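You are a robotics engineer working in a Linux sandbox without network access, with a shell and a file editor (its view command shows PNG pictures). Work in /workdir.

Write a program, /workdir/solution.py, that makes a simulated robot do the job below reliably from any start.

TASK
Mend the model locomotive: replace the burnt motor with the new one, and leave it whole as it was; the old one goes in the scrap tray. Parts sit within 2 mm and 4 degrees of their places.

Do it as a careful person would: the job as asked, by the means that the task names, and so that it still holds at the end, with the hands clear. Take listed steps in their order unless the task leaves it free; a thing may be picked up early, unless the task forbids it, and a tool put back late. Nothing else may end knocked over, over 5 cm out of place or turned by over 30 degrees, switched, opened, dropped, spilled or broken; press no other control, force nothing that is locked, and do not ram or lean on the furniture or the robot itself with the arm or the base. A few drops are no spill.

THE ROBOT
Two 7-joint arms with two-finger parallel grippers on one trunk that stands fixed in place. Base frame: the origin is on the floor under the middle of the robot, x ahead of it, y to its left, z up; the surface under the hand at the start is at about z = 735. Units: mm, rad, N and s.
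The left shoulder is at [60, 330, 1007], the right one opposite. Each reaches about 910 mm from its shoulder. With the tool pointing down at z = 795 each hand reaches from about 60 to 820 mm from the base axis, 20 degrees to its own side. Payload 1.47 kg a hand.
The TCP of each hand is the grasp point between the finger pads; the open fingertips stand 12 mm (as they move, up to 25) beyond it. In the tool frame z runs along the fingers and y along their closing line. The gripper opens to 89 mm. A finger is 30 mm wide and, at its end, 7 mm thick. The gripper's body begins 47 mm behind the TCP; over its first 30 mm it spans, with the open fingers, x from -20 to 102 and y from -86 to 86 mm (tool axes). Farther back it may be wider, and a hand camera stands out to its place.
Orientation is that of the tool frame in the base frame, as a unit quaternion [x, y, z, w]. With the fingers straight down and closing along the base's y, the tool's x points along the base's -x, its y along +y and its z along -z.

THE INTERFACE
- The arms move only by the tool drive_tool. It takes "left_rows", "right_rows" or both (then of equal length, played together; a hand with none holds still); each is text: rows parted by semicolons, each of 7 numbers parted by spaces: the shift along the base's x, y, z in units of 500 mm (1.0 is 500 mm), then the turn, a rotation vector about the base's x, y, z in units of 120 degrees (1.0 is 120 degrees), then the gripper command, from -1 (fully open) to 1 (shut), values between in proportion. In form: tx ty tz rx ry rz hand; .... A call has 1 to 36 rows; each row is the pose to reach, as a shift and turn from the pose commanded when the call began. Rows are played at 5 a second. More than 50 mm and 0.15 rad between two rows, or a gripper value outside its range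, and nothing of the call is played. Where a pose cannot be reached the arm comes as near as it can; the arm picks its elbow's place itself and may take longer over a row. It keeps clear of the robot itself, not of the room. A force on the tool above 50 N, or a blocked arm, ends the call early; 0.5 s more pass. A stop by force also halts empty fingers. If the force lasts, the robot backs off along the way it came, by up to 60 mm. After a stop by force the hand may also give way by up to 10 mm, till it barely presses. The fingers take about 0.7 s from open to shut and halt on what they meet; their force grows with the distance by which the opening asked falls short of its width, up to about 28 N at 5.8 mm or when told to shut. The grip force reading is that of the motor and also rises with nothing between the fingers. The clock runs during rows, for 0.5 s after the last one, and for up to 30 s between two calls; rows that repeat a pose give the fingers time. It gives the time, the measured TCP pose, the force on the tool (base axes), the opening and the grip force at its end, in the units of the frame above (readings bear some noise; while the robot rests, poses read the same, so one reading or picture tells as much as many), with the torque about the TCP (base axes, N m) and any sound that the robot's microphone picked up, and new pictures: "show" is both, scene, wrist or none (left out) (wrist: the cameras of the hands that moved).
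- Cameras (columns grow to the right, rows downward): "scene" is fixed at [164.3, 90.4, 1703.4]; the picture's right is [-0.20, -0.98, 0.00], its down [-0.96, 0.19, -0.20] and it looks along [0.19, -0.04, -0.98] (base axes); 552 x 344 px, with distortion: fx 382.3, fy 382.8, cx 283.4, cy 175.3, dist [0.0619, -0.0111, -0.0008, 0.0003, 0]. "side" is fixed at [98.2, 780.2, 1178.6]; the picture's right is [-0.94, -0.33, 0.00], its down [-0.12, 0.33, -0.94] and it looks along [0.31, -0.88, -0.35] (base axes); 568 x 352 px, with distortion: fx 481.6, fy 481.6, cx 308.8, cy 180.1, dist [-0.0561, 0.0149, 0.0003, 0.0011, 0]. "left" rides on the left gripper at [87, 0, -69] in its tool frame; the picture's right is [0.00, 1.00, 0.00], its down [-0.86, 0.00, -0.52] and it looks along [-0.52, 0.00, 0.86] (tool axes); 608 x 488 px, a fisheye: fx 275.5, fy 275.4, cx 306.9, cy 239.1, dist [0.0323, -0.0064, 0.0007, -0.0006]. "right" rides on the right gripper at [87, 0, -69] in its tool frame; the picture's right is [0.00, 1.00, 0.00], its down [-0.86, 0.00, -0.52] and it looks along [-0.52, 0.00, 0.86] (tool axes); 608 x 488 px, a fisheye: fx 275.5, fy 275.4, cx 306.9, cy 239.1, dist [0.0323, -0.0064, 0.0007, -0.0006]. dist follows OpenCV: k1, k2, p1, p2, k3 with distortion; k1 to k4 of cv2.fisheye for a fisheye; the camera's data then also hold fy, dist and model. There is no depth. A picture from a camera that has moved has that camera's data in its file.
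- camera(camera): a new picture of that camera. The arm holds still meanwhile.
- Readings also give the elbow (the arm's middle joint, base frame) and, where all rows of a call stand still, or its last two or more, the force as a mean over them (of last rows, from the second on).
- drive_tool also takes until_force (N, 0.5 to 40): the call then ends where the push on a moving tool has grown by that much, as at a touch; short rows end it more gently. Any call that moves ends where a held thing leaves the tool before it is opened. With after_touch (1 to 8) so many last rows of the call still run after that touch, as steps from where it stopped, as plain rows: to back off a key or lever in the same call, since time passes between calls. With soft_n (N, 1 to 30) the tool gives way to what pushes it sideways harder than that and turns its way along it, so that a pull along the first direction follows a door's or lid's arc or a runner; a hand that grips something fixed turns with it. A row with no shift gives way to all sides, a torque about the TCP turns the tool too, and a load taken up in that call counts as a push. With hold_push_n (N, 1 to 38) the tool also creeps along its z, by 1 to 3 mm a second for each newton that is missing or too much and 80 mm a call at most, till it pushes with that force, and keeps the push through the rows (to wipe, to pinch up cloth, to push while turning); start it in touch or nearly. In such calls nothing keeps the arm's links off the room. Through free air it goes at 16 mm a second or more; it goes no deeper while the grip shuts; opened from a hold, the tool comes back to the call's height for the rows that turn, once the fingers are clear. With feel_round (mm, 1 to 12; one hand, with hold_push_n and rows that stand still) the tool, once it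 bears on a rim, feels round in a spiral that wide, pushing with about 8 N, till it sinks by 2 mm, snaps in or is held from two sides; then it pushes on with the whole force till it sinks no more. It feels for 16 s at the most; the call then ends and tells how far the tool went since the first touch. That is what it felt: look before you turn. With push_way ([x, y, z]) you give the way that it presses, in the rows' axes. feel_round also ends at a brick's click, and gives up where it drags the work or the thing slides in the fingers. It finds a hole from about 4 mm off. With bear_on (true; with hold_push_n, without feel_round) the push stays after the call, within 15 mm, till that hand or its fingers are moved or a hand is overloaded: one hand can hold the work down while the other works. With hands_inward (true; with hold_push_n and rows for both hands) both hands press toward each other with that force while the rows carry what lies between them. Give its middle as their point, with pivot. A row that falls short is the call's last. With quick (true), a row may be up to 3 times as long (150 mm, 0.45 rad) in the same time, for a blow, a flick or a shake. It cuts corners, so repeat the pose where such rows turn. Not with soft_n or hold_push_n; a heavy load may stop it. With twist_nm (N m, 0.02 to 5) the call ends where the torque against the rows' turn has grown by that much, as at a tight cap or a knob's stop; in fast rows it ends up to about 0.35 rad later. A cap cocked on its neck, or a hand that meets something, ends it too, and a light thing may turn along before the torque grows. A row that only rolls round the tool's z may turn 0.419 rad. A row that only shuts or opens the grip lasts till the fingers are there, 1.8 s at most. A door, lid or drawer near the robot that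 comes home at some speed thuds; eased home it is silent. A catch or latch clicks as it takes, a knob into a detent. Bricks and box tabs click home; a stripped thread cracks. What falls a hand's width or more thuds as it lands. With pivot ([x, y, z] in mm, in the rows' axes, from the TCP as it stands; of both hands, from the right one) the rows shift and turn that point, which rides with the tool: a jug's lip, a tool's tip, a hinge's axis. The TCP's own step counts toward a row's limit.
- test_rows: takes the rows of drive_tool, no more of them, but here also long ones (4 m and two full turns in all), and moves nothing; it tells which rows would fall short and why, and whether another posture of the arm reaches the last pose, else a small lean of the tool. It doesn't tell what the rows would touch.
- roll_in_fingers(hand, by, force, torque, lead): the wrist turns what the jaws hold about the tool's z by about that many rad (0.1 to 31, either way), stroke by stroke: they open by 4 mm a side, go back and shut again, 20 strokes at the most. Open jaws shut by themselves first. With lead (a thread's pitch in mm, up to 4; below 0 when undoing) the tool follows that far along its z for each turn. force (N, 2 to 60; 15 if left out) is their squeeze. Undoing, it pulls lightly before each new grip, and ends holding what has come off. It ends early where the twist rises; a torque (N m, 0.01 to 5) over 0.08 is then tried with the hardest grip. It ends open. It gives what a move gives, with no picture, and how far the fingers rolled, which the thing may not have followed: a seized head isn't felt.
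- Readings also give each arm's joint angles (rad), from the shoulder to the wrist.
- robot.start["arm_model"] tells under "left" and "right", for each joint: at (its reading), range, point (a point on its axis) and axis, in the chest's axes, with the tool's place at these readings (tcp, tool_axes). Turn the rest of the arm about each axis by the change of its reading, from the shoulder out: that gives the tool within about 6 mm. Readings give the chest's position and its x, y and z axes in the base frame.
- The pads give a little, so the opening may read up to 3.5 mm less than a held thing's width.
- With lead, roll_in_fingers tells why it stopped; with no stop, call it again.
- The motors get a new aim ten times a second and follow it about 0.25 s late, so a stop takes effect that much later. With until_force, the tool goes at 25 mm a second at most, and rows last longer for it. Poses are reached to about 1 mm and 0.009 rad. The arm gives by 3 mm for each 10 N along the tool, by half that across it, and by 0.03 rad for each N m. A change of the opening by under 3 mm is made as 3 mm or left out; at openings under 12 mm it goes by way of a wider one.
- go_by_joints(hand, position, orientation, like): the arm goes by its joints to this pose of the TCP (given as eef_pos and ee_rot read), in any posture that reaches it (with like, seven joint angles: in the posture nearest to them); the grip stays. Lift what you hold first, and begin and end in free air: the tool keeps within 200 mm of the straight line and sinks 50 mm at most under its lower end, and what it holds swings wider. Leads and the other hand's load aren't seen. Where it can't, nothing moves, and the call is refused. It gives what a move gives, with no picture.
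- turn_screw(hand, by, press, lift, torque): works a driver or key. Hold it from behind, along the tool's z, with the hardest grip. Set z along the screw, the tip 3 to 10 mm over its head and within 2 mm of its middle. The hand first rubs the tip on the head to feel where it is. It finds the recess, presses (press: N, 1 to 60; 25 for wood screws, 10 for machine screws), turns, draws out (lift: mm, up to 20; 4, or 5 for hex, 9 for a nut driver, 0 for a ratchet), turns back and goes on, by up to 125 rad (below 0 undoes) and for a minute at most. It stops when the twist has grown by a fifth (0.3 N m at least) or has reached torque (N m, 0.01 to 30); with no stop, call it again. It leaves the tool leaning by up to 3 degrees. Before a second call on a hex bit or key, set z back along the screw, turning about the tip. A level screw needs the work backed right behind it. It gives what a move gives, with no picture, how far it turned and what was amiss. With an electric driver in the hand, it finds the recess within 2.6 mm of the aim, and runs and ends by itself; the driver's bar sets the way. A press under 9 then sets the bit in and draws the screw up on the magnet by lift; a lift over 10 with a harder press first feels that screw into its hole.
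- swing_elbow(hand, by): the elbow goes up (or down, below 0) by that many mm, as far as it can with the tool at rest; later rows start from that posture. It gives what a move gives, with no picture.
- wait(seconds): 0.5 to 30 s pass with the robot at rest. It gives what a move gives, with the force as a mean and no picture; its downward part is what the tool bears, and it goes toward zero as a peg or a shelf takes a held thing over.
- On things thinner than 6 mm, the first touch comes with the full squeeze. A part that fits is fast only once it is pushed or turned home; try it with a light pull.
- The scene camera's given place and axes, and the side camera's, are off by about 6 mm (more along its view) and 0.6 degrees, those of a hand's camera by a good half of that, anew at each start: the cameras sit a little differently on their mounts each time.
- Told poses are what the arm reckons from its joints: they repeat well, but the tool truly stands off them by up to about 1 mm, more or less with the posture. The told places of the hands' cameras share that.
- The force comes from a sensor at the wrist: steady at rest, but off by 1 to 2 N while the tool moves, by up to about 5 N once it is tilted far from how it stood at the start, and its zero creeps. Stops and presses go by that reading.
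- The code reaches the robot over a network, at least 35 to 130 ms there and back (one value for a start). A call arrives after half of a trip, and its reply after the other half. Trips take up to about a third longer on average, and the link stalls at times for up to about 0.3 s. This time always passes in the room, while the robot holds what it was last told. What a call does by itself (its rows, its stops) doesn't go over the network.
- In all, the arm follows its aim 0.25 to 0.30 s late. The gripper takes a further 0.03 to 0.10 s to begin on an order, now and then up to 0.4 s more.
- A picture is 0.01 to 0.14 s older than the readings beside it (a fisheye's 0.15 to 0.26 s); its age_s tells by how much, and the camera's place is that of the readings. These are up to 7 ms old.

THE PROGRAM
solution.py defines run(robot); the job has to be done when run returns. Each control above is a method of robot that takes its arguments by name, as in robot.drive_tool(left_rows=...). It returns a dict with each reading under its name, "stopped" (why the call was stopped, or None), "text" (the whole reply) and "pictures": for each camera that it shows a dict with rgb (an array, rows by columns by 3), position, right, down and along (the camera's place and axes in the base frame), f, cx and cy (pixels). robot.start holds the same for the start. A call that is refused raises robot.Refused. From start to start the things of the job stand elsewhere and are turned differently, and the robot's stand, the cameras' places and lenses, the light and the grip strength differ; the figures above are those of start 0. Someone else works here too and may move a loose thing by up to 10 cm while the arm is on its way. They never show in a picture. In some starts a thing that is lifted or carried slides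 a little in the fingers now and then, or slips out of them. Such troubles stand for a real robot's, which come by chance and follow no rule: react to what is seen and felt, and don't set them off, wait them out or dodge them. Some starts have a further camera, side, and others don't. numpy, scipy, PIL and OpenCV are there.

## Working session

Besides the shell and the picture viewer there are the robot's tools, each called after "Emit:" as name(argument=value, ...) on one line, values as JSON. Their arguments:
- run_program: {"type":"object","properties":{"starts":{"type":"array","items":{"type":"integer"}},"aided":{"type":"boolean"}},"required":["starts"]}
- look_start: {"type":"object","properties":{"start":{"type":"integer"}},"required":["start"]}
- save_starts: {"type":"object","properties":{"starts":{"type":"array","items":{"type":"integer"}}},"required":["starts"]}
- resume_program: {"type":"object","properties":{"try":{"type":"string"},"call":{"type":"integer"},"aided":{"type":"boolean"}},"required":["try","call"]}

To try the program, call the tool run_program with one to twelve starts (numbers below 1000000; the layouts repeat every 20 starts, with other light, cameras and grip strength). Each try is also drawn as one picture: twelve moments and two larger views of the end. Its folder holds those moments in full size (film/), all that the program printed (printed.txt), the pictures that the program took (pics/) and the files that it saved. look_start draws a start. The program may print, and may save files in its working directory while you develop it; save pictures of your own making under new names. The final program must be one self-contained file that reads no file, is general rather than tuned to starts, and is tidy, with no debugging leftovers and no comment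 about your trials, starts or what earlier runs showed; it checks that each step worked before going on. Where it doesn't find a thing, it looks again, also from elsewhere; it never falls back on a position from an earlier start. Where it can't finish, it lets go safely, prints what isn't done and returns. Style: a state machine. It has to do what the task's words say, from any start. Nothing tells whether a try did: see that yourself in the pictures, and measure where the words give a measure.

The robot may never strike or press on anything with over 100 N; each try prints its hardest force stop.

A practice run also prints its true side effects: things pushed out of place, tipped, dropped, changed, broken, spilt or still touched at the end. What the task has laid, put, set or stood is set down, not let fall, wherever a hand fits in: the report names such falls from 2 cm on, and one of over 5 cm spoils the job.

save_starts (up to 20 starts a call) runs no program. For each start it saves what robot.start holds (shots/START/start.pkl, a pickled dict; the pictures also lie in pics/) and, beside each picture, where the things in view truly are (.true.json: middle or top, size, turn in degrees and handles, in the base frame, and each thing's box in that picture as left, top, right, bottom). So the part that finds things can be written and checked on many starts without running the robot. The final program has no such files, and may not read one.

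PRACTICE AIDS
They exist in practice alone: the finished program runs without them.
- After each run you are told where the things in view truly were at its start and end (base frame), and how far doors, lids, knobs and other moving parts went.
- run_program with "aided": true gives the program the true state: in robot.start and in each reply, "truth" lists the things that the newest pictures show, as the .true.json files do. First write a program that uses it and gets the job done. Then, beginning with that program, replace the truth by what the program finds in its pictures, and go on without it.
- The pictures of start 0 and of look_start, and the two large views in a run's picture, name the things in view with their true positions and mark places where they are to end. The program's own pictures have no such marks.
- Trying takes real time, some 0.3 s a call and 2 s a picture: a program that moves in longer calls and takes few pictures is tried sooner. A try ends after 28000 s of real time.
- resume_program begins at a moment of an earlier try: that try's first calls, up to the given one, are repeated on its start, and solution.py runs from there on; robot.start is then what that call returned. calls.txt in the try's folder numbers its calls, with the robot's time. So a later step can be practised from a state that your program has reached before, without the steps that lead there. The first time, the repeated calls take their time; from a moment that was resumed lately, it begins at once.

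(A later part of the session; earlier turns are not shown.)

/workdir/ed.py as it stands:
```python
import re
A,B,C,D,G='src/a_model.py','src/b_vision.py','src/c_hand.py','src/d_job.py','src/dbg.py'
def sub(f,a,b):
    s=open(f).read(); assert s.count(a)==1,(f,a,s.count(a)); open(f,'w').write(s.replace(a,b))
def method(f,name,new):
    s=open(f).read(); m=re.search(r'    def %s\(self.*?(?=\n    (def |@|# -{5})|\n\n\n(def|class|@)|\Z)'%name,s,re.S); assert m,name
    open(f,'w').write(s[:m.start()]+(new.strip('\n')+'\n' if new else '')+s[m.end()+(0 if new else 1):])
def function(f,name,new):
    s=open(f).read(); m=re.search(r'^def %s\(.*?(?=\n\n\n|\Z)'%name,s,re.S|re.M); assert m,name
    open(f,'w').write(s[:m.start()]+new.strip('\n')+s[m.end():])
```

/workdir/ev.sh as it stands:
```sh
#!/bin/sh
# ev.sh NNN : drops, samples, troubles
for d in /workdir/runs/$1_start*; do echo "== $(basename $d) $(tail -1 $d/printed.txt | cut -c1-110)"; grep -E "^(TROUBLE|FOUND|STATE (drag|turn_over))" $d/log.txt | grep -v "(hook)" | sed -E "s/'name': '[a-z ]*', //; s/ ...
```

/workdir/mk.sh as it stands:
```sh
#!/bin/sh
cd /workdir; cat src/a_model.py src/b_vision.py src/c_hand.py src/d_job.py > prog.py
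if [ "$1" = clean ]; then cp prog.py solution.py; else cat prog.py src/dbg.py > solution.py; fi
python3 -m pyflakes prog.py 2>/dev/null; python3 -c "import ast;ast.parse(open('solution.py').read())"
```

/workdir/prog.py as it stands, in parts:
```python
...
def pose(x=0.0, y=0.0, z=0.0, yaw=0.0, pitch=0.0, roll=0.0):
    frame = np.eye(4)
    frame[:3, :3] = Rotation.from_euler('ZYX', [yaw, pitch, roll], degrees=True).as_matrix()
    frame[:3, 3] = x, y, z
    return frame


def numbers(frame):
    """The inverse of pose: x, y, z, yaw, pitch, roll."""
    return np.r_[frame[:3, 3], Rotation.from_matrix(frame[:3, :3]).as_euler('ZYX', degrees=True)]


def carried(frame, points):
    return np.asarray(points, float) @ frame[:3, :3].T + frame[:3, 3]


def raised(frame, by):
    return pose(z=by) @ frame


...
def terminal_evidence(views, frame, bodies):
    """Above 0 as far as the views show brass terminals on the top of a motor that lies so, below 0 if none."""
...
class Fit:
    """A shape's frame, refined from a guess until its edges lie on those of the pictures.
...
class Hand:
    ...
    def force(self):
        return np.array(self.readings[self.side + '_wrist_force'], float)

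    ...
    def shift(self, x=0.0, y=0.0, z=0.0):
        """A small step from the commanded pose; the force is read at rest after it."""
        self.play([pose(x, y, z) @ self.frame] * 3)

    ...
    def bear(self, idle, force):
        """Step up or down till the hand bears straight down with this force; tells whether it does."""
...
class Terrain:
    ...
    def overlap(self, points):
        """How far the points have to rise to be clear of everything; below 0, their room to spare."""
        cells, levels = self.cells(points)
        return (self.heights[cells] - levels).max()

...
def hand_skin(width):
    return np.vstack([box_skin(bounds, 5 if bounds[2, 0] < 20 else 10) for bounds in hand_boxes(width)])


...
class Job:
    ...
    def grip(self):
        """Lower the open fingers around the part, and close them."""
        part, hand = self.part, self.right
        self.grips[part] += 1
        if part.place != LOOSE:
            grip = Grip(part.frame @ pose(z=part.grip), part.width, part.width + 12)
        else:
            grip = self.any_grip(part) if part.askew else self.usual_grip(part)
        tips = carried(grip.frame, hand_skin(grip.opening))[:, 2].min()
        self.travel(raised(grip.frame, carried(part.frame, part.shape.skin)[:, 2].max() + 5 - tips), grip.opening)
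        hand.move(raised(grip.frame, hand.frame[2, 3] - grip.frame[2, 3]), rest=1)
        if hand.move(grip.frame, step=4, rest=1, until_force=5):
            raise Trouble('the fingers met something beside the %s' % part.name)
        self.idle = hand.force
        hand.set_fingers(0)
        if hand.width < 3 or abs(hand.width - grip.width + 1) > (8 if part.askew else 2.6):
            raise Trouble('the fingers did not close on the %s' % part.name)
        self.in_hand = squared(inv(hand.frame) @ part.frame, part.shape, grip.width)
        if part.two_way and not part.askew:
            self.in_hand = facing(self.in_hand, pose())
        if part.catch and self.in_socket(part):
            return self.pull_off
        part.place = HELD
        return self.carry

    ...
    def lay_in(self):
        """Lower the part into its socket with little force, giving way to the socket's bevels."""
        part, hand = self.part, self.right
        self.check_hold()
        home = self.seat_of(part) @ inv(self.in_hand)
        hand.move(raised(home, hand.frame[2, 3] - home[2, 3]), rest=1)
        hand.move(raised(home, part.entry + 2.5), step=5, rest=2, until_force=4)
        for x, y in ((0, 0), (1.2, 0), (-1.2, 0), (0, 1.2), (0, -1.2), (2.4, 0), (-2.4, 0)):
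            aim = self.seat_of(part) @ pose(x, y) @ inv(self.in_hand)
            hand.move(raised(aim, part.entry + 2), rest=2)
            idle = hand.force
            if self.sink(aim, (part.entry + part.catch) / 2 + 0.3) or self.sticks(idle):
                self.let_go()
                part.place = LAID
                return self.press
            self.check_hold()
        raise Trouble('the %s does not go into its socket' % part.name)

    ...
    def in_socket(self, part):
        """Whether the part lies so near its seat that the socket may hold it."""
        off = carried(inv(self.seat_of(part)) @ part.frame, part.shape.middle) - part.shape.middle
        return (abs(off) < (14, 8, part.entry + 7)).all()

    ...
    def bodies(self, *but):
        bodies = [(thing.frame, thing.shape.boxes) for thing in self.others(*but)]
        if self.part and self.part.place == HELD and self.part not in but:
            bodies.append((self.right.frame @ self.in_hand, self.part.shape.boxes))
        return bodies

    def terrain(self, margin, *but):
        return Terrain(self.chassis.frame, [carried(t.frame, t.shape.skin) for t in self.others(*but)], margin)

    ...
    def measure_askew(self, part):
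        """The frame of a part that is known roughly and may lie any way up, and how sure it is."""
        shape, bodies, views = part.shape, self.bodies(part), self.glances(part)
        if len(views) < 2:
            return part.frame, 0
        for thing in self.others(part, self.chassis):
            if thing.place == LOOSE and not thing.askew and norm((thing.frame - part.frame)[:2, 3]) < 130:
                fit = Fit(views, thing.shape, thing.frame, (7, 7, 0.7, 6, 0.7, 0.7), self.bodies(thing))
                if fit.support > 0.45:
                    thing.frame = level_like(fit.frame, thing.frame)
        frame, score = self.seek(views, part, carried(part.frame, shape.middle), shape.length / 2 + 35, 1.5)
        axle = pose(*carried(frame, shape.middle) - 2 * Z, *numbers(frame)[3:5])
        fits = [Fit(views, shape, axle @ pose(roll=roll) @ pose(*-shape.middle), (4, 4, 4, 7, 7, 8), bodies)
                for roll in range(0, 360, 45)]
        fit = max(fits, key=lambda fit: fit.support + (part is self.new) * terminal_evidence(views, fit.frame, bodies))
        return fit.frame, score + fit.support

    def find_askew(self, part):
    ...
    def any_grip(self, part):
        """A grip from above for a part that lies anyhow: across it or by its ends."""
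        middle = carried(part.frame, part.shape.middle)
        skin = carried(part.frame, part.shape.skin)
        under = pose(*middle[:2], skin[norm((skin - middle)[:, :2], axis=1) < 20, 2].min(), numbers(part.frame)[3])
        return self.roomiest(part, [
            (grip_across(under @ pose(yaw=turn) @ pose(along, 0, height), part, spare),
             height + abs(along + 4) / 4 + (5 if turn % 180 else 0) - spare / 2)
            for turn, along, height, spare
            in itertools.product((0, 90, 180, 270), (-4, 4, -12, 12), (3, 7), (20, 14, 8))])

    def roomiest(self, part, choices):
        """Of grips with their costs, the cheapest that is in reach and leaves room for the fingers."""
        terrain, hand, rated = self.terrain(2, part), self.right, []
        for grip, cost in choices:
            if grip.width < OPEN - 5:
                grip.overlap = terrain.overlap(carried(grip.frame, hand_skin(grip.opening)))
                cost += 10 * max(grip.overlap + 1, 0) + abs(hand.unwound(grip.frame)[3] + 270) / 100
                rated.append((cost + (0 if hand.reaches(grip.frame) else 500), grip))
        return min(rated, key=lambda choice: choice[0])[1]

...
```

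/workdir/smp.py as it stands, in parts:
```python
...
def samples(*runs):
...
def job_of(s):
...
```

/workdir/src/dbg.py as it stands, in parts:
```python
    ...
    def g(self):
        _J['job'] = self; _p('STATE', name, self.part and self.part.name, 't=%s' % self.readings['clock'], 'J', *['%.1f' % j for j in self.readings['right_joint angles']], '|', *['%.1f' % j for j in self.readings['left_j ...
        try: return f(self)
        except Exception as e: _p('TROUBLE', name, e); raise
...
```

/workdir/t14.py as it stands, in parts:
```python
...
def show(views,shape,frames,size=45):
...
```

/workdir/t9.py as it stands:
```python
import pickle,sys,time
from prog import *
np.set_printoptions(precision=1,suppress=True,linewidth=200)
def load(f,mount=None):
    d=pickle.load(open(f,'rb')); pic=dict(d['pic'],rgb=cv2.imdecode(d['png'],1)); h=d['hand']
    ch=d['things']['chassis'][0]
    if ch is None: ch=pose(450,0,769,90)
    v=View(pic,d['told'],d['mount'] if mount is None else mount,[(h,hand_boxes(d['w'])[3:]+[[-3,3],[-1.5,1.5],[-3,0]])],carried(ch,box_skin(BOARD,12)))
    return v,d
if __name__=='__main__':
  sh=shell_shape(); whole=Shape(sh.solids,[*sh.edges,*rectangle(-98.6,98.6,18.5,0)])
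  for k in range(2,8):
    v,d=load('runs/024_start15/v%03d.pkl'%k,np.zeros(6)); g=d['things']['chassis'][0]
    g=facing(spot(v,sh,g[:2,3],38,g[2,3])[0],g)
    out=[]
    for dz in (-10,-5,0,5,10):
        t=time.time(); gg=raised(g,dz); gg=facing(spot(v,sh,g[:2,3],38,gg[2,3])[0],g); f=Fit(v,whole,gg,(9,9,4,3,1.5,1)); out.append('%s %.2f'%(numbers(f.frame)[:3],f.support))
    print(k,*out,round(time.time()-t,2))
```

```bash
cd /workdir && ./ev.sh 036 200; grep -E "^DROP" runs/036_start*/log.txt | cut -c1-200
```

```text
== 036_start65 The locomotive is mended.
FOUND decoder at [  6. -72. -16.] err [ 1. -0.  1.] yaw+0 pitch+0 roll+0 tilt 0/0 scores 1.38 v 14 call 116
FOUND new motor at [  7.  41. -15.] err [ 0. -0.  1.] yaw-0 pitch-0 roll-1 tilt 1/0 scores 1.43 v 32 call 215
STATE drag new motor
FOUND new motor at [ 14.  65. -15.] err [ 0. -0.  1.] yaw-0 pitch-0 roll+1 tilt 1/0 scores 1.48 v 39 call 236
FOUND new motor at [  8.  43. -15.] err [ 0. -0.  1.] yaw-0 pitch-0 roll-1 tilt 1/0 scores 1.45 v 50 call 271
FOUND new motor at [ -8.  67. -15.] err [0. 0. 1.] yaw+0 pitch+0 roll+1 tilt 1/0 scores 1.41 v 57 call 303
FOUND decoder at [  7. -73. -16.] err [0. 0. 1.] yaw-0 pitch+0 roll-1 tilt 1/0 scores 1.40 v 73 call 419
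== 036_start66 Not done: the new motor is not in place; the weight is not in place; the decoder is not in place; the shell is
FOUND decoder at [-12. -38. -16.] err [ 0. -0.  0.] yaw+0 pitch+0 roll+1 tilt 1/0 scores 1.38 v 14 call 126
FOUND decoder at [-138.  -55.  -16.] err [ 0. -0.  0.] yaw+1 pitch-0 roll+0 tilt 0/0 scores 1.44 v 21 call 159
FOUND new motor at [-27.   3.  17.] err [ 1. -1. -0.] yaw+0 pitch+29 roll-133 tilt 127/37 scores 0.50 0.54 0.93 0.58 v 39 call 290
TROUBLE carry something is in the way
TROUBLE carry something is in the way
TROUBLE carry something is in the way
TROUBLE carry something is in the way
TROUBLE carry something is in the way
TROUBLE carry something is in the way
== 036_start67 The locomotive is mended.
FOUND decoder at [-136.  -43.  -17.] err [ 2. -1.  1.] yaw-0 pitch-1 roll-53 tilt 53/61 scores 1.11 v 14 call 123
STATE turn_over decoder
FOUND decoder at [-172.  -66.  -16.] err [ 1. -1.  0.] yaw-0 pitch+0 roll+0 tilt 0/0 scores 1.45 v 21 call 168
FOUND new motor at [-122.   62.  -17.] err [ 1. -0.  1.] yaw-1 pitch-1 roll-90 tilt 90/90 scores 1.43 v 39 call 274
STATE turn_over new motor
FOUND new motor at [-100.   76.  -15.] err [1. 0. 1.] yaw-1 pitch-1 roll-0 tilt 1/0 scores 1.46 v 46 call 318
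FOUND new motor at [-66.  37. -17.] err [ 1. -0.  1.] yaw-1 pitch+1 roll+91 tilt 91/90 scores 1.50 v 55 call 347
FOUND new motor at [-201.   -3.  -17.] err [ 1. -0.  1.] yaw-1 pitch+1 roll+90 tilt 90/90 scores 1.49 v 62 call 379
STATE turn_over new motor
FOUND new motor at [-99.  75. -15.] err [ 1. -0.  1.] yaw-0 pitch+1 roll+0 tilt 1/0 scores 1.52 v 69 call 423
FOUND decoder at [-24. -38. -16.] err [ 2. -0.  1.] yaw-1 pitch-0 roll+180 tilt 180/180 scores 1.37 v 86 call 549
STATE drag decoder
FOUND decoder at [-18. -62. -16.] err [2. 0. 1.] yaw-0 pitch+0 roll-180 tilt 180/180 scores 1.43 v 93 call 570
STATE turn_over decoder
FOUND decoder at [-150.  -66.  -16.] err [ 1. -0.  0.] yaw+0 pitch+0 roll+0 tilt 0/0 scores 1.42 v 100 call 615
runs/036_start65/log.txt:DROP decoder loose at (array([  6.3, -72.5, -15.9]), 'yaw', -90.0, 'tilt', 0) call 96
runs/036_start65/log.txt:DROP new motor home at (array([  6.6,  40.5, -14.9]), 'yaw', -62.0, 'tilt', 0) call 190
runs/036_start65/log.txt:DROP new motor home at (array([  8.6,  42.8, -14.9]), 'yaw', -71.0, 'tilt', 0) call 246
runs/036_start65/log.txt:DROP decoder home at (array([  7.4, -72.5, -15.9]), 'yaw', -90.0, 'tilt', 0) call 399
runs/036_start66/log.txt:DROP decoder loose at (array([-12.1, -37.9, -15.6]), 'yaw', -90.0, 'tilt', 0) call 106
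runs/036_start66/log.txt:DROP new motor home at (array([-27.6,   3.2,  17.4]), 'yaw', 83.0, 'tilt', 37) call 236
runs/036_start67/log.txt:DROP decoder loose at (array([-136. ,  -43.1,  -17.2]), 'yaw', -105.0, 'tilt', 61) call 101
runs/036_start67/log.txt:DROP new motor home at (array([-122. ,   62. ,  -17.2]), 'yaw', -15.0, 'tilt', 90) call 255
runs/036_start67/log.txt:DROP new motor home at (array([-66. ,  37.1, -17.2]), 'yaw', -88.0, 'tilt', 90) call 328
runs/036_start67/log.txt:DROP decoder home at (array([-24.1, -37.9, -16.2]), 'yaw', -94.0, 'tilt', 180) call 524
```

```bash
cd /workdir && grep -n -E "STATE|DROP|TROUBLE" runs/036_start66/log.txt | cut -c1-130 | sed -n 25,70p
```

```text
228:STATE search decoder t=251.1 J 0.4 0.4 0.2 2.0 -0.1 0.7 0.6 | -0.4 0.2 -0.3 2.0 0.8 1.7 -2.5 mount 
265:STATE choose decoder t=281.4 J 0.6 0.5 0.1 1.7 -0.1 0.9 2.4 | -0.4 0.2 -0.3 2.0 0.8 1.7 -2.5 mount 
266:STATE locate weight t=281.4 J 0.6 0.5 0.1 1.7 -0.1 0.9 2.4 | -0.4 0.2 -0.3 2.0 0.8 1.7 -2.5 mount 
272:STATE grip weight t=292.4 J 0.6 0.5 0.2 1.8 -0.1 0.8 2.5 | -0.4 0.2 -0.3 2.0 0.8 1.7 -2.5 mount 
277:STATE carry weight t=298.1 J 0.6 0.5 0.2 1.9 -0.1 0.8 2.4 | -0.4 0.2 -0.3 2.0 0.8 1.7 -2.5 mount 
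282:STATE set_down weight t=304.0 J 0.6 0.7 0.1 1.7 -0.1 0.8 2.3 | -0.4 0.2 -0.3 2.0 0.8 1.7 -2.5 mount 
296:STATE choose weight t=314.9 J 0.6 0.6 0.1 1.6 -0.1 0.9 2.3 | -0.4 0.2 -0.3 2.0 0.8 1.7 -2.5 mount 
297:STATE locate burnt motor t=314.9 J 0.6 0.6 0.1 1.6 -0.1 0.9 2.3 | -0.4 0.2 -0.3 2.0 0.8 1.7 -2.5 mount 
304:STATE grip burnt motor t=318.7 J 0.7 0.5 0.2 1.8 -0.1 0.8 2.4 | -0.4 0.2 -0.3 2.0 0.8 1.7 -2.5 mount 
309:STATE pull_off burnt motor t=324.2 J 0.7 0.5 0.1 1.9 -0.1 0.8 2.4 | -0.4 0.2 -0.3 2.0 0.8 1.7 -2.5 mount 
333:STATE carry burnt motor t=357.7 J 0.7 0.5 0.1 1.9 -0.1 0.8 2.4 | -0.4 0.2 -0.2 2.1 0.8 1.7 -2.5 mount 
346:STATE set_down burnt motor t=369.9 J 0.8 0.4 0.2 2.0 -0.1 0.7 2.7 | -0.4 0.2 -0.2 2.1 0.8 1.7 -2.5 mount 
360:STATE choose burnt motor t=379.9 J 0.8 0.4 0.2 2.0 -0.1 0.7 2.7 | -0.4 0.2 -0.2 2.1 0.8 1.7 -2.5 mount 
361:STATE locate new motor t=379.9 J 0.8 0.4 0.2 2.0 -0.1 0.7 2.7 | -0.4 0.2 -0.2 2.1 0.8 1.7 -2.5 mount 
369:STATE grip new motor t=385.4 J 0.4 0.2 0.1 2.4 -0.1 0.6 1.4 | -0.4 0.2 -0.2 2.1 0.8 1.7 -2.5 mount 
374:STATE carry new motor t=390.8 J 0.4 0.2 0.1 2.4 -0.1 0.5 1.4 | -0.4 0.2 -0.2 2.1 0.8 1.7 -2.5 mount 
378:DROP new motor home at (array([-27.6,   3.2,  17.4]), 'yaw', 83.0, 'tilt', 37) call 236
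379:TROUBLE carry the right hand was stopped: the held thing left the tool (hook)
380:STATE recover new motor t=399.2 J 0.7 0.4 0.1 1.8 -0.1 0.9 2.4 | -0.4 0.2 -0.2 2.1 0.8 1.7 -2.5 mount 
383:STATE survey new motor t=401.3 J 0.7 0.3 0.1 1.8 -0.0 1.0 2.4 | -0.4 0.2 -0.2 2.1 0.8 1.7 -2.5 mount [ 0.  -4.9 -0.6  0.2 -0. 
392:STATE choose new motor t=405.5 J 0.6 0.1 0.1 1.8 -0.0 1.2 2.3 | -0.4 0.2 -0.2 2.1 0.8 1.7 -2.5 mount 
393:STATE search new motor t=405.5 J 0.6 0.1 0.1 1.8 -0.0 1.2 2.3 | -0.4 0.2 -0.2 2.1 0.8 1.7 -2.5 mount 
509:STATE grip new motor t=505.1 J 0.5 -0.6 0.2 2.9 0.1 0.8 -0.6 | -0.4 0.2 -0.2 2.1 0.8 1.7 -2.5 mount 
514:STATE carry new motor t=520.8 J 0.4 0.5 0.3 2.0 -0.2 0.7 2.6 | -0.4 0.2 -0.2 2.1 0.8 1.7 -2.5 mount 
519:TROUBLE carry something is in the way
520:STATE recover new motor t=527.2 J 0.2 0.2 0.3 2.3 -0.1 0.6 2.2 | -0.4 0.2 -0.2 2.1 0.8 1.7 -2.5 mount 
522:STATE survey new motor t=528.0 J 0.2 0.2 0.3 2.3 -0.1 0.6 2.2 | -0.4 0.2 -0.2 2.1 0.8 1.7 -2.5 mount [ 0.  -4.9 -0.6  0.2 -0. 
531:STATE choose new motor t=535.1 J 0.3 0.1 0.5 1.8 -0.0 1.2 2.3 | -0.4 0.2 -0.2 2.1 0.8 1.7 -2.5 mount 
532:STATE carry new motor t=535.1 J 0.3 0.1 0.5 1.8 -0.0 1.2 2.3 | -0.4 0.2 -0.2 2.1 0.8 1.7 -2.5 mount 
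536:TROUBLE carry something is in the way
537:STATE recover new motor t=544.3 J 0.2 0.2 0.3 2.3 -0.1 0.6 2.2 | -0.4 0.2 -0.2 2.1 0.8 1.7 -2.5 mount 
539:STATE survey new motor t=545.1 J 0.2 0.2 0.3 2.3 -0.1 0.6 2.2 | -0.4 0.2 -0.2 2.1 0.8 1.7 -2.5 mount [ 0.  -4.9 -0.6  0.2 -0. 
548:STATE choose new motor t=552.4 J 0.3 0.1 0.5 1.8 -0.0 1.2 2.4 | -0.4 0.2 -0.2 2.1 0.8 1.7 -2.5 mount 
549:STATE carry new motor t=552.4 J 0.3 0.1 0.5 1.8 -0.0 1.2 2.4 | -0.4 0.2 -0.2 2.1 0.8 1.7 -2.5 mount 
553:TROUBLE carry something is in the way
554:STATE recover new motor t=561.5 J 0.2 0.2 0.3 2.3 -0.1 0.6 2.2 | -0.4 0.2 -0.2 2.1 0.8 1.7 -2.5 mount 
556:STATE survey new motor t=562.3 J 0.2 0.2 0.3 2.3 -0.1 0.6 2.2 | -0.4 0.2 -0.2 2.1 0.8 1.7 -2.5 mount [ 0.  -4.9 -0.6  0.2 -0. 
565:STATE choose new motor t=569.7 J 0.3 0.1 0.5 1.8 -0.1 1.2 2.3 | -0.4 0.2 -0.2 2.1 0.8 1.7 -2.5 mount 
566:STATE carry new motor t=569.7 J 0.3 0.1 0.5 1.8 -0.1 1.2 2.3 | -0.4 0.2 -0.2 2.1 0.8 1.7 -2.5 mount 
570:TROUBLE carry something is in the way
571:STATE recover new motor t=579.1 J 0.2 0.2 0.3 2.3 -0.1 0.6 2.2 | -0.4 0.2 -0.2 2.1 0.8 1.7 -2.5 mount 
573:STATE survey new motor t=579.9 J 0.2 0.2 0.3 2.3 -0.1 0.6 2.2 | -0.4 0.2 -0.2 2.1 0.8 1.7 -2.5 mount [ 0.  -4.9 -0.6  0.2 -0. 
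582:STATE choose new motor t=587.1 J 0.3 0.1 0.5 1.8 -0.1 1.2 2.4 | -0.4 0.2 -0.2 2.1 0.8 1.7 -2.5 mount 
583:STATE carry new motor t=587.1 J 0.3 0.1 0.5 1.8 -0.1 1.2 2.4 | -0.4 0.2 -0.2 2.1 0.8 1.7 -2.5 mount 
587:TROUBLE carry something is in the way
588:STATE recover new motor t=596.6 J 0.2 0.2 0.3 2.3 -0.1 0.6 2.2 | -0.4 0.2 -0.2 2.1 0.8 1.7 -2.5 mount 
```

```bash
cd /workdir && sed -n '374,379p;507,522p' runs/036_start66/log.txt | cut -c1-240; cat t20.py; python3 t20.py 036_start66 42 43 44 45 >/dev/null 2>&1; ls runs/036_start66/*.pkl | wc -l
```

```text
STATE carry new motor t=390.8 J 0.4 0.2 0.1 2.4 -0.1 0.5 1.4 | -0.4 0.2 -0.2 2.1 0.8 1.7 -2.5 mount 
    233 r n4 [ 436.7 -113.4  825.8 -225.3    0.1    0.2] e [-0.4 -0.1 -0.2  0.  -0.1  0.1] F [-0.1  0.3 -1.1] T [-0.05, 0.0, 0.0] w 15.8 L-0.2 
    235 r n4 [ 449.1   65.1  876.3 -269.6   -0.1   -0.2] e [-0.1 -0.1  0.5 -0.   0.  -0. ] F [ 0.   0.2 -0.2] T [-0.04, 0.01, 0.0] w 26.1 L-0.3 
    236 r n4 [ 449.1   65.1  876.2 -269.6   -0.1   -0.2] e [-0.   0.  -0.1 -0.   0.  -0. ] F [ 0.2  0.4 -0.1] T [-0.07, 0.02, 0.0] w 0.0 L-0.2  show
DROP new motor home at (array([-27.6,   3.2,  17.4]), 'yaw', 83.0, 'tilt', 37) call 236
TROUBLE carry the right hand was stopped: the held thing left the tool (hook)
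SAMPLE new motor 39 57 {'name': 'new motor', 'centre': [446.0, 37.0, 786.0], 'size': [54.0, 16.0, 20.0], 'yaw': 83.0, 'tilt': 37, 'foot_top_z': [761.0, 811.0]} call 290 guess [449.2, 64.5, 743.6, 90.4, 0.0, 0.0]
FOUND new motor at [-27.   3.  17.] err [ 1. -1. -0.] yaw+0 pitch+29 roll-133 tilt 127/37 scores 0.50 0.54 0.93 0.58 v 39 call 290
STATE grip new motor t=505.1 J 0.5 -0.6 0.2 2.9 0.1 0.8 -0.6 | -0.4 0.2 -0.2 2.1 0.8 1.7 -2.5 mount 
    291 r n22 [ 447.9   32.   834.9 -277.2    0.     0. ] e [-0.1 -1.4  0.2 -0.5  0.   0. ] F [-0.2  0.  -0.2] T [0.0, -0.02, 0.01] w 41.9 L-0.3 
    292 r n2 [ 445.7   33.   834.9 -276.6   -0.1   -0.1] e [ 0.6  0.9  0.   0.1 -0.1 -0.1] F [0.3 0.2 0.1] T [-0.03, 0.05, 0.01] w 41.9 L-0.4 
    293 r n11 [ 446.6   32.2  795.6 -276.5   -0.1   -0.1] e [-0.1 -0.1  0.3  0.2 -0.1 -0.1] F [0.2 0.  0. ] T [0.0, 0.04, 0.01] w 41.9 L-0.4  until_force
    294 r n3 [ 448.4   31.6  796.2 -276.5   -0.1   -0.2] e [-0.4 -1.9  0.6  0.  -0.  -0.2] F [ 2.6 -0.3  0.4] T [-0.01, -0.06, 0.09] w 25.7 L-0.3 
STATE carry new motor t=520.8 J 0.4 0.5 0.3 2.0 -0.2 0.7 2.6 | -0.4 0.2 -0.2 2.1 0.8 1.7 -2.5 mount 
    295 r n2 [ 446.6   31.8  821.3 -276.5    0.2   -0. ] e [-0.   1.8 -1.4  0.   0.3  0.2] F [ 0.1 -0.1 -3.1] T [-0.06, 0.03, 0.01] w 24.4 L-0.4 
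    296 r n10 [ 452.7 -111.   823.2 -269.8    0.     0. ] e [ 0.9 -0.3  0.5 -0.1  0.  -0. ] F [ 0.3  0.3 -3.1] T [-0.12, 0.05, 0.01] w 24.1 L-0.3 
    297 r n1 [ 452.6 -112.5  822.5 -269.8   -0.     0.2] e [-0.6 -0.2 -0.2 -0.1 -0.   0.2] F [ 0.2  0.1 -3.1] T [-0.1, 0.03, 0.01] w 24.1 L-0.3 
    298 r n6 [ 452.1 -112.6  806.7 -269.8    0.1    0.2] e [-0.7  0.3 14.1 -0.1  0.1  0.2] F [ 0.4 -0.2 -3.1] T [-0.05, 0.06, 0.0] w 24.1 L-0.3 stopped in row 5 (right hand): the force on the tool changed by as much as was asked; the comman
TROUBLE carry something is in the way
STATE recover new motor t=527.2 J 0.2 0.2 0.3 2.3 -0.1 0.6 2.2 | -0.4 0.2 -0.2 2.1 0.8 1.7 -2.5 mount 
    299 l n1 [447.8 399.7 943.4  90.5  61.9  -0. ] e [ 0.3 -0.4  0.2  0.1 -0.1 -0.2] F [ 0.1  0.7 -0.2] T [-0.09, 0.01, -0.04] w 44.9 L-0.2 
STATE survey new motor t=528.0 J 0.2 0.2 0.3 2.3 -0.1 0.6 2.2 | -0.4 0.2 -0.2 2.1 0.8 1.7 -2.5 mount [ 0.  -4.9 -0.6  0.2 -0.   0.1]
import sys,pickle,cv2,numpy as np
d=sys.argv[1]; ims=[]
for n in sys.argv[2:]:
    p=pickle.load(open('runs/%s/v%03d.pkl'%(d,int(n)),'rb')); im=cv2.imdecode(p['png'],1)[:400,60:550,::-1]; im=(255*(im/255.)**0.75).astype(np.uint8).copy(); cv2.putText(im,n,(5,20),0,0.7,(0,255,255),2); ims.append(im)
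c=3 if len(ims)>4 else len(ims)
while len(ims)%c: ims.append(ims[0]*0)
cv2.imwrite('m.png',np.vstack([np.hstack(ims[i:i+c]) for i in range(0,len(ims),c)]))
62
```

View /workdir/m.png

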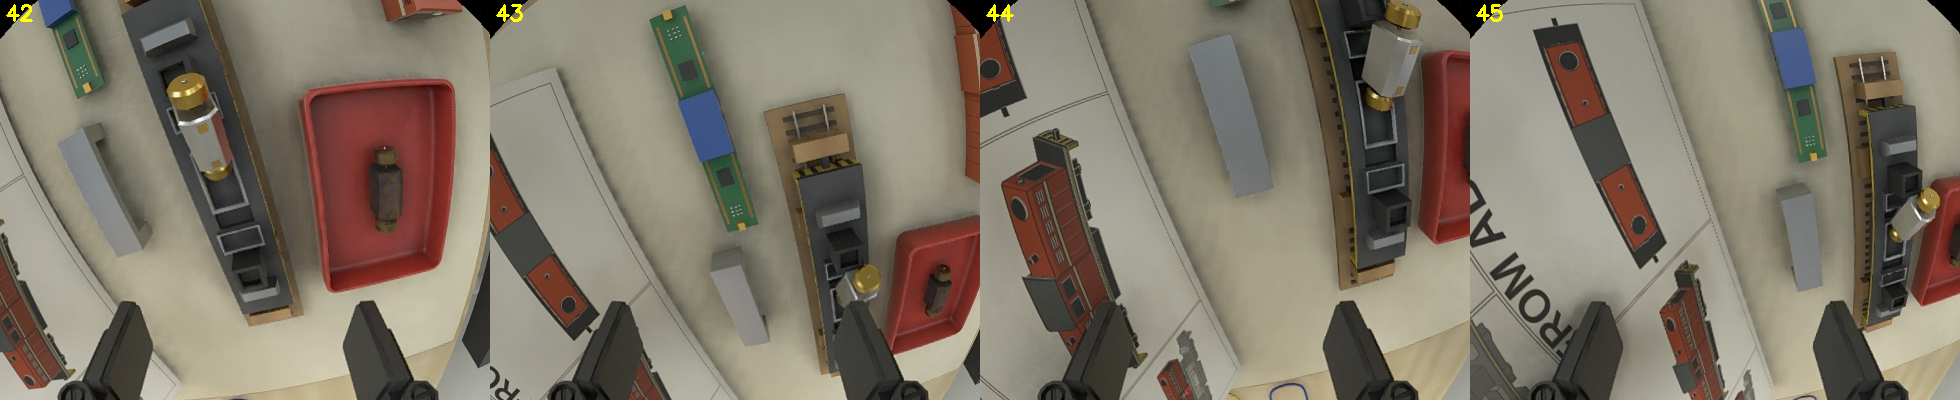

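```bash
cd /workdir && sed -n '393,508p' runs/036_start66/log.txt | grep -E "FIT|SPOT" | cut -c1-170 | head -50; cat fin2.py; cat t14.py | head -40
```

```text
  FIT v37 h20 [448.9  69.6 764.9  90.4   0.   -0. ] chg [ 5.1  0.1  0.3  0.   0.  -0. ] sup 0.21 slack 5 1.5
  FIT v37 h19 [448.8  64.6 768.6  90.3  -0.    0. ] chg [ 0.1  0.2  0.  -0.1 -0.   0. ] sup 0.76 slack 5 0.4
  FIT v38 h20 [448.9  62.1 764.5  90.3  -0.    0. ] chg [-2.5 -0.1 -0.1  0.1 -0.   0. ] sup 0.17 slack 5 1.5
  FIT v38 h19 [448.7  64.4 768.6  90.2  -0.    0. ] chg [-0.3  0.1 -0.  -0.  -0.   0. ] sup 0.74 slack 5 0.4
  FIT v42 h23 [521.9  52.8 743.8  90.3  -0.1   0.1] chg [-0.5  0.2  0.2 -0.2 -0.1  0.1] sup 0.89 slack 7 0.7
  FIT v42 h18 [505.  -73.  743.9  90.4  -0.2   0.3] chg [ 0.1 -0.   0.3 -0.2 -0.2 -0. ] sup 0.92 slack 7 0.7
  FIT v42 h20 [519.6  30.9 762.4 -78.3  -0.1   0.3] chg [1.  0.1 0.3 0.2 0.9 0.3] sup 0.09 slack 4 4
  FIT v42 h20 [527.9  33.7 763.6 -82.9   0.4  45.2] chg [-0.1  0.1 -2.2 -4.1 -2.1  0.3] sup 0.10 slack 4 4
  FIT v42 h20 [530.6  34.8 772.3 -80.9  -0.3  89.4] chg [-0.5  0.  -1.6 -0.7 -2.4 -0.6] sup 0.13 slack 4 4
  FIT v42 h20 [527.7  34.3 778.8 -80.7  -0.1 136.3] chg [-0.4 -1.6 -0.7  1.  -2.2  1.3] sup 0.09 slack 4 4
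  FIT v42 h20 [ 520.    32.3  782.7  -79.9   -0.8 -179.3] chg [ 0.1 -0.8 -0.3  1.4 -0.2  0.7] sup 0.05 slack 4 4
  FIT v42 h20 [ 513.6   28.7  779.9  -78.4   -0.7 -134.5] chg [ 2.3 -1.   0.4  0.2 -0.3  0.5] sup 0.12 slack 4 4
  FIT v42 h20 [511.8  30.  772.  -80.6  -0.6 -91.2] chg [ 0.5  0.3  2.4  0.3  2.1 -1.2] sup 0.11 slack 4 4
  FIT v42 h20 [515.3  30.5 763.6 -85.3   1.5 -46.4] chg [ 0.6  3.2  1.1 -3.1  6.5 -1.6] sup 0.08 slack 4 4
  FIT v46 h23 [521.9  52.6 743.7  90.4  -0.1   0. ] chg [-0.2 -0.   0.1  0.1 -0.1  0. ] sup 0.79 slack 7 0.7
  FIT v46 h20 [518.3  69.3 760.2  80.8   6.   -1.1] chg [ 0.4  1.1 -0.1  0.1  0.5 -1.1] sup 0.09 slack 4 4
  FIT v46 h20 [514.3  70.6 762.3  83.7   6.4  46.2] chg [ 0.8 -2.   0.6  1.4  2.8  0.9] sup 0.09 slack 4 4
  FIT v46 h20 [511.4  71.2 769.   85.9   5.9  92.6] chg [ 0.4 -1.5  1.9 -0.5  5.1  2.1] sup 0.13 slack 4 4
  FIT v46 h20 [514.4  71.4 776.6  83.1   6.2 134.5] chg [ 0.3  0.7  2.  -2.2  1.1 -0.8] sup 0.11 slack 4 4
  FIT v46 h20 [ 518.4   70.   779.5   81.3    6.2 -179.2] chg [-0.7 -1.1  1.2 -0.5 -0.7  0.8] sup 0.09 slack 4 4
  FIT v46 h20 [ 527.6   68.9  776.2   83.8    6.3 -136. ] chg [-0.   1.7  0.3 -1.6 -2.8 -1.3] sup 0.14 slack 4 4
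  FIT v46 h20 [532.4  67.4 770.4  84.1   5.7 -89.6] chg [-0.2  0.  -3.   0.2 -3.3  0. ] sup 0.08 slack 4 4
  FIT v46 h20 [527.7  67.3 762.3  85.7   6.  -43.9] chg [-0.2 -0.2 -1.7  3.9 -3.1  0.4] sup 0.10 slack 4 4
  FIT v50 h25 [357.7 100.  743.7  86.3  -0.    0.1] chg [-0.9  0.1  0.1  0.  -0.   0.1] sup 0.83 slack 7 0.7
  FIT v50 h23 [522.1  52.6 743.7  90.4   0.    0. ] chg [ 0.1 -0.2  0.1  0.   0.   0. ] sup 0.92 slack 7 0.7
  FIT v50 h18 [505.3 -72.8 743.6  90.5   0.    0. ] chg [ 0.1 -0.3 -0.   0.1  0.   0. ] sup 0.91 slack 7 0.7
  FIT v50 h20 [446.3  32.9 776.2  80.5  29.7   1.8] chg [-0.1 -1.9 -2.7  1.2  6.   1.2] sup 0.47 slack 4 4
  FIT v50 h20 [439.6  35.5 778.6  81.8  29.2  47.1] chg [ 0.1 -3.5 -0.7 -2.3  5.5  0.8] sup 0.51 slack 4 4
  FIT v50 h20 [435.3  38.3 784.9  81.   28.7  92.8] chg [-0.6 -3.6  0.2 -5.   1.6  1.9] sup 0.50 slack 4 4
  FIT v50 h20 [441.   42.8 795.3  82.   24.5 133.7] chg [ 0.2  2.2  0.7 -2.3  1.3 -2.4] sup 0.46 slack 4 4
  FIT v50 h20 [448.   41.6 796.3  81.   29.4 179.3] chg [-0.   1.9  1.  -1.6 -5.7 -1.5] sup 0.53 slack 4 4
  FIT v50 h20 [ 454.3   38.8  791.9   83.3   29.  -132.9] chg [ 0.2  2.9  0.9  1.2 -6.3  0.2] sup 0.54 slack 4 4
  FIT v50 h20 [455.7  35.7 786.   82.   33.4 -87.7] chg [ 0.1  2.  -0.5  9.7 -2.4  0.7] sup 0.56 slack 4 4
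  FIT v50 h20 [452.3  32.2 780.4  81.1  29.7 -44.5] chg [-1.4  0.6 -1.6  5.5  3.1 -0.2] sup 0.51 slack 4 4
  FIT v54 h43 [317.6 -80.4 744.   90.2  -0.    0. ] chg [ 0.1 -0.4  0.4  0.  -0.   0. ] sup 0.87 slack 7 0.7
  FIT v54 h20 [318.2 -78.5 782.4  94.3   0.7  -1.2] chg [ 0.   0.9  0.1 -1.2  1.2 -1.2] sup 0.14 slack 4 4
  FIT v54 h20 [310.1 -78.8 785.7  92.6   0.5  45.6] chg [ 0.5  1.7 -1.  -2.8 -1.3  0.6] sup 0.11 slack 4 4
  FIT v54 h20 [308.5 -76.5 791.3  93.   -0.8  91.1] chg [ 3.  -1.2 -0.2  0.3 -2.5  1.1] sup 0.15 slack 4 4
  FIT v54 h20 [309.1 -79.1 802.   92.8   1.3 132.8] chg [ 0.4 -0.3 -3.7  0.6 -3.3 -2.2] sup 0.16 slack 4 4
  FIT v54 h20 [ 317.8  -78.   801.3   92.6   -1.5 -179.1] chg [ 0.7 -1.2  1.2  2.9  1.   0.9] sup 0.18 slack 4 4
  FIT v54 h20 [ 324.4  -78.2  799.5   91.9   -0.1 -133. ] chg [-0.1 -1.3  1.4  2.9  2.3  2. ] sup 0.12 slack 4 4
  FIT v54 h20 [325.4 -75.1 793.5  92.2  -0.1 -88.8] chg [ 2.8 -1.   3.6  0.5  3.3  1.2] sup 0.13 slack 4 4
  FIT v54 h20 [325.9 -75.2 785.9  92.3   0.7 -46.6] chg [ 2.6 -0.4  0.5 -1.4  3.1 -1.6] sup 0.12 slack 4 4
from smp import *
import prog
S=samples(*sys.argv[1].split(','))
for s in S:
    if len(sys.argv)>2 and sys.argv[2] not in s['name']: continue
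    job,views=job_of(s); part=job.part; t0=time.time(); log=[]
    if part.shape.length>100: continue
    if s['guess']: part.frame=pose(*s['guess'])
    g=norm((part.frame[:3,3]-s['truth']['centre'])[:2])
    job.overviews=lambda a: iter(views[:3]); job.glances=lambda p: views[3:]
    m=job.measure_askew
    def mm(p):
        d=norm(carried(p.frame,p.shape.middle)-s['truth']['centre']); f,sc=m(p); log.append('%.0f:%.2f'%(d,sc)); return f,sc
    job.measure_askew=mm
    try: job.find_askew(part); print(err(s,part,part.frame),'g%.0f'%g,*log,'%.0fs'%(time.time()-t0),flush=True)
    except Trouble as e: print(s['dir'],s['first'],e,*log)
from smp import *
def show(views,shape,frames,size=45):
    rows=[]
    for f in frames:
        ims=[]
        for v in views:
            c=v.project(carried(frames[-1],shape.middle)[None])[0]; S=7
            M=np.array([[S,0,-(c[0]-size)*S],[0,S,-(c[1]-size*0.6)*S]])
            im=cv2.warpAffine(np.ascontiguousarray(v.lens['rgb'][...,::-1]),M,(2*size*S,int(1.2*size*S)),flags=cv2.INTER_CUBIC)
            if f is not frames[0]:
                pts=carried(f,shape.points); ok=v.shows(pts,[(f,shape.boxes)])
                for p in v.project(pts[ok]): cv2.circle(im,tuple((M@[*p,1]).astype(int).tolist()),2,(0,0,255),-1)
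            ims.append(cv2.resize(im,None,fx=0.7,fy=0.7,interpolation=cv2.INTER_AREA))
        rows.append(np.hstack(ims))
    return np.vstack(rows)
if __name__=='__main__':
  out=[]
  for s in samples('031'):
    if s['first'] in (43,73) and '61' in s['dir']:
        job,views=job_of(s); part=job.part; sh=part.shape; t=s['truth']
        fs=[pose(*t['centre'],t['yaw'],0,r)@pose(*-sh.middle) for r in (180,90)]
        fits=[Fit(views[3:],sh,f,(4,4,4,7,7,8),job.bodies(part)) for f in fs]
        print([(numbers(f.frame).round(),round(f.support,2)) for f in fits])
        out.append(show(views[3:],sh,[fs[0].copy(),fits[0].frame]))
  cv2.imwrite('m.png',np.vstack(out))
```

```bash
cd /workdir && cat smp.py && python3 - <<'E'
from ed import *
sub(D,"""        axle = pose(*carried(frame, shape.middle) - 2 * Z, *numbers(frame)[3:5])
        fits = [Fit(views, shape, axle @ pose(roll=roll) @ pose(*-shape.middle), (4, 4, 4, 7, 7, 8), bodies)
                for roll in range(0, 360, 45)]
        fit = max(fits, key=lambda fit: fit.support + (part is self.new) * terminal_evidence(views, fit.frame, bodies))
        return fit.frame, score + fit.support
""","""        frame = raised(frame, -2)
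        for _ in range(2):
            axle = pose(*carried(frame, shape.middle), *numbers(frame)[3:5])
            fit = max((Fit(views, shape, axle @ pose(roll=roll) @ pose(*-shape.middle), (4, 4, 4, 7, 7, 8), bodies)
                       for roll in range(0, 360, 45)),
                      key=lambda fit: fit.support + (part is self.new) * terminal_evidence(views, fit.frame, bodies))
            frame = fit.frame
            if not 0.3 < fit.support < 0.7:
                break
        return frame, score + fit.support
""")
sub(D,"""                grip.overlap = terrain.overlap(carried(grip.frame, hand_skin(grip.opening)))
""","""                grip.overlap = max(terrain.overlap(carried(grip.frame, hand_skin(width)))
                                   for width in (grip.opening, grip.width))
""")
sub(D,"(-4, 4, -12, 12), (3, 7), (20, 14, 8))])","(-4, 4, -12, 12), (3, 7, 11), (20, 14, 8))])")
sub(D,"""        if part.catch and self.in_socket(part):
            return self.pull_off
""","""        if (part.catch and self.in_socket(part)) or (part.askew and self.sticks(self.idle, 2.2)):
            return self.pull_off
""")
sub(D,"or self.sticks(idle):","or self.sticks(idle, 1.5):")
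method(D,'sticks','''
    def sticks(self, idle, load):
        """Lift the gripped part a little; if that takes more than load, the chassis hangs on it: lower it again."""
        hand = self.right
        for _ in range(3):
            hand.shift(z=1.7)
            if idle[2] - hand.force[2] > load:
                return hand.bear(idle, 3)
        return False
''')
E
./mk.sh; cat > t21.py <<'E'
from smp import *
for s in samples('036'):
    if '66' in s['dir'] and s['first']==39:
        job,views=job_of(s); part=job.part
        job.glances=lambda p: views[11:15]
        part.frame=pose(446,33,776,80,25)
        f,sc=job.measure_askew(part); print(numbers(f).round(1),sc)
        part.frame=f
        job.right.reaches=lambda f:True
        t=time.time(); g=job.any_grip(part); print(numbers(g.frame).round(1),g.width,g.opening,g.overlap,time.time()-t)
E
python3 t21.py
```

```text
import glob,re,ast,pickle
from t9 import *
def samples(*runs):
    out=[]
    for r in runs:
        for d in sorted(glob.glob('runs/%s_start*'%r)):
            last=None
            for l in open(d+'/log.txt'):
                m=re.match(r'SAMPLE (.*?) (\d+) (\d+) (\{.*\}) call (\d+)(?: guess (.*))?',l)
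                if m:
                    t=ast.literal_eval(m.group(4)); key=(m.group(1),t['centre'],t['tilt'])
                    if key!=last: out.append(dict(dir=d,name=m.group(1),first=int(m.group(2)),last=int(m.group(3)),truth=t,call=int(m.group(5)),guess=m.group(6) and ast.literal_eval(m.group(6))))
                    last=key
    return out
class FakeRobot:
    start=pickle.load(open('shots/2/start.pkl','rb')); Refused=RuntimeError
def job_of(s):
    views=[];
    for k in range(s['first'],s['last']+1):
        v,d=load('%s/v%03d.pkl'%(s['dir'],k)); views.append(v)
        if k==s['first']: d0=d
    job=Job(FakeRobot)
    for t in [job.chassis,job.tray,*job.parts]: t.frame,t.place=d0['things'][t.name]
    job.part=next(p for p in job.parts if p.name==s['name']); job.part.askew=True
    if job.part.frame is None: job.part.frame=pose(*s['truth']['centre'])
    return job,views
def err(s,part,f):
    t=s['truth']; n=numbers(f); m=carried(f,part.shape.middle)
    return '%-11s %s:%-3d d%s yaw%+4.0f pitch%+4.0f roll%+4.0f tilt%4.0f/%3d'%(s['name'],s['dir'][5:].replace('_start','/'),s['first'],(m-t['centre']).round().astype(int),(n[3]-t['yaw']+90)%180-90,n[4],n[5],tilt(f),t['tilt'])
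[440.8  41.6 794.2  83.3  32.9 136.6] 0.9153987059185097
[447.3  40.9 800.1 -96.7   0.    0. ] 21.931509595773043 41.93150959577304 -1.3754102372889747 0.27768850326538086
```

```bash
cd /workdir && cat > t21.py <<'E'
from smp import *
from t14 import show
for s in samples('036'):
    if '66' in s['dir'] and s['first']==39:
        job,views=job_of(s); part=job.part; sh=part.shape; V=views[11:15]; B=job.bodies(part)
        out=[]
        for p in (25,32):
          for r in (-45,-22,0,22,45):
            f=Fit(V,sh,pose(446,37,786,83,p,r)@pose(*-sh.middle),(4,4,4,7,7,8),B); print(p,r,numbers(f.frame).round(1),carried(f.frame,sh.middle).round(1),round(f.support,2),round(terminal_evidence(V,f.frame,B),2)); out.append(f)
        b=max(out,key=lambda f:f.support)
        cv2.imwrite('m.png',show(V,sh,[b.frame.copy(),b.frame]))
E
python3 t21.py
```

```text
25 -45 [452.6  32.2 780.4  84.3  32.  -43.8] [446.   36.7 786.7] 0.57 -0.21
25 -22 [447.8  31.3 778.   83.   31.2 -15.3] [445.8  36.7 786.3] 0.72 1.12
25 0 [443.8  32.  776.6  85.2  29.8  -1.5] [444.   37.1 785.4] 0.57 0.98
25 22 [442.2  32.6 777.2  82.9  29.7  22.8] [446.6  36.8 785.4] 0.46 -0.54
25 45 [439.9  35.2 778.3  82.3  29.6  45.8] [447.5  37.7 784.5] 0.51 -0.08
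32 -45 [452.6  32.1 780.6  84.2  33.7 -43.9] [446.   36.8 786.7] 0.58 -0.21
32 -22 [447.9  31.3 778.   83.2  34.7 -15.8] [445.9  37.1 786. ] 0.76 1.86
32 0 [443.9  31.6 776.2  84.1  33.9  -2.5] [444.1  37.3 784.7] 0.61 1.51
32 22 [441.9  32.4 777.5  81.7  32.5  22.5] [446.5  36.9 785.4] 0.44 -0.52
32 45 [439.6  34.3 778.4  83.7  32.   46.3] [447.3  37.2 784.4] 0.57 -0.26
```

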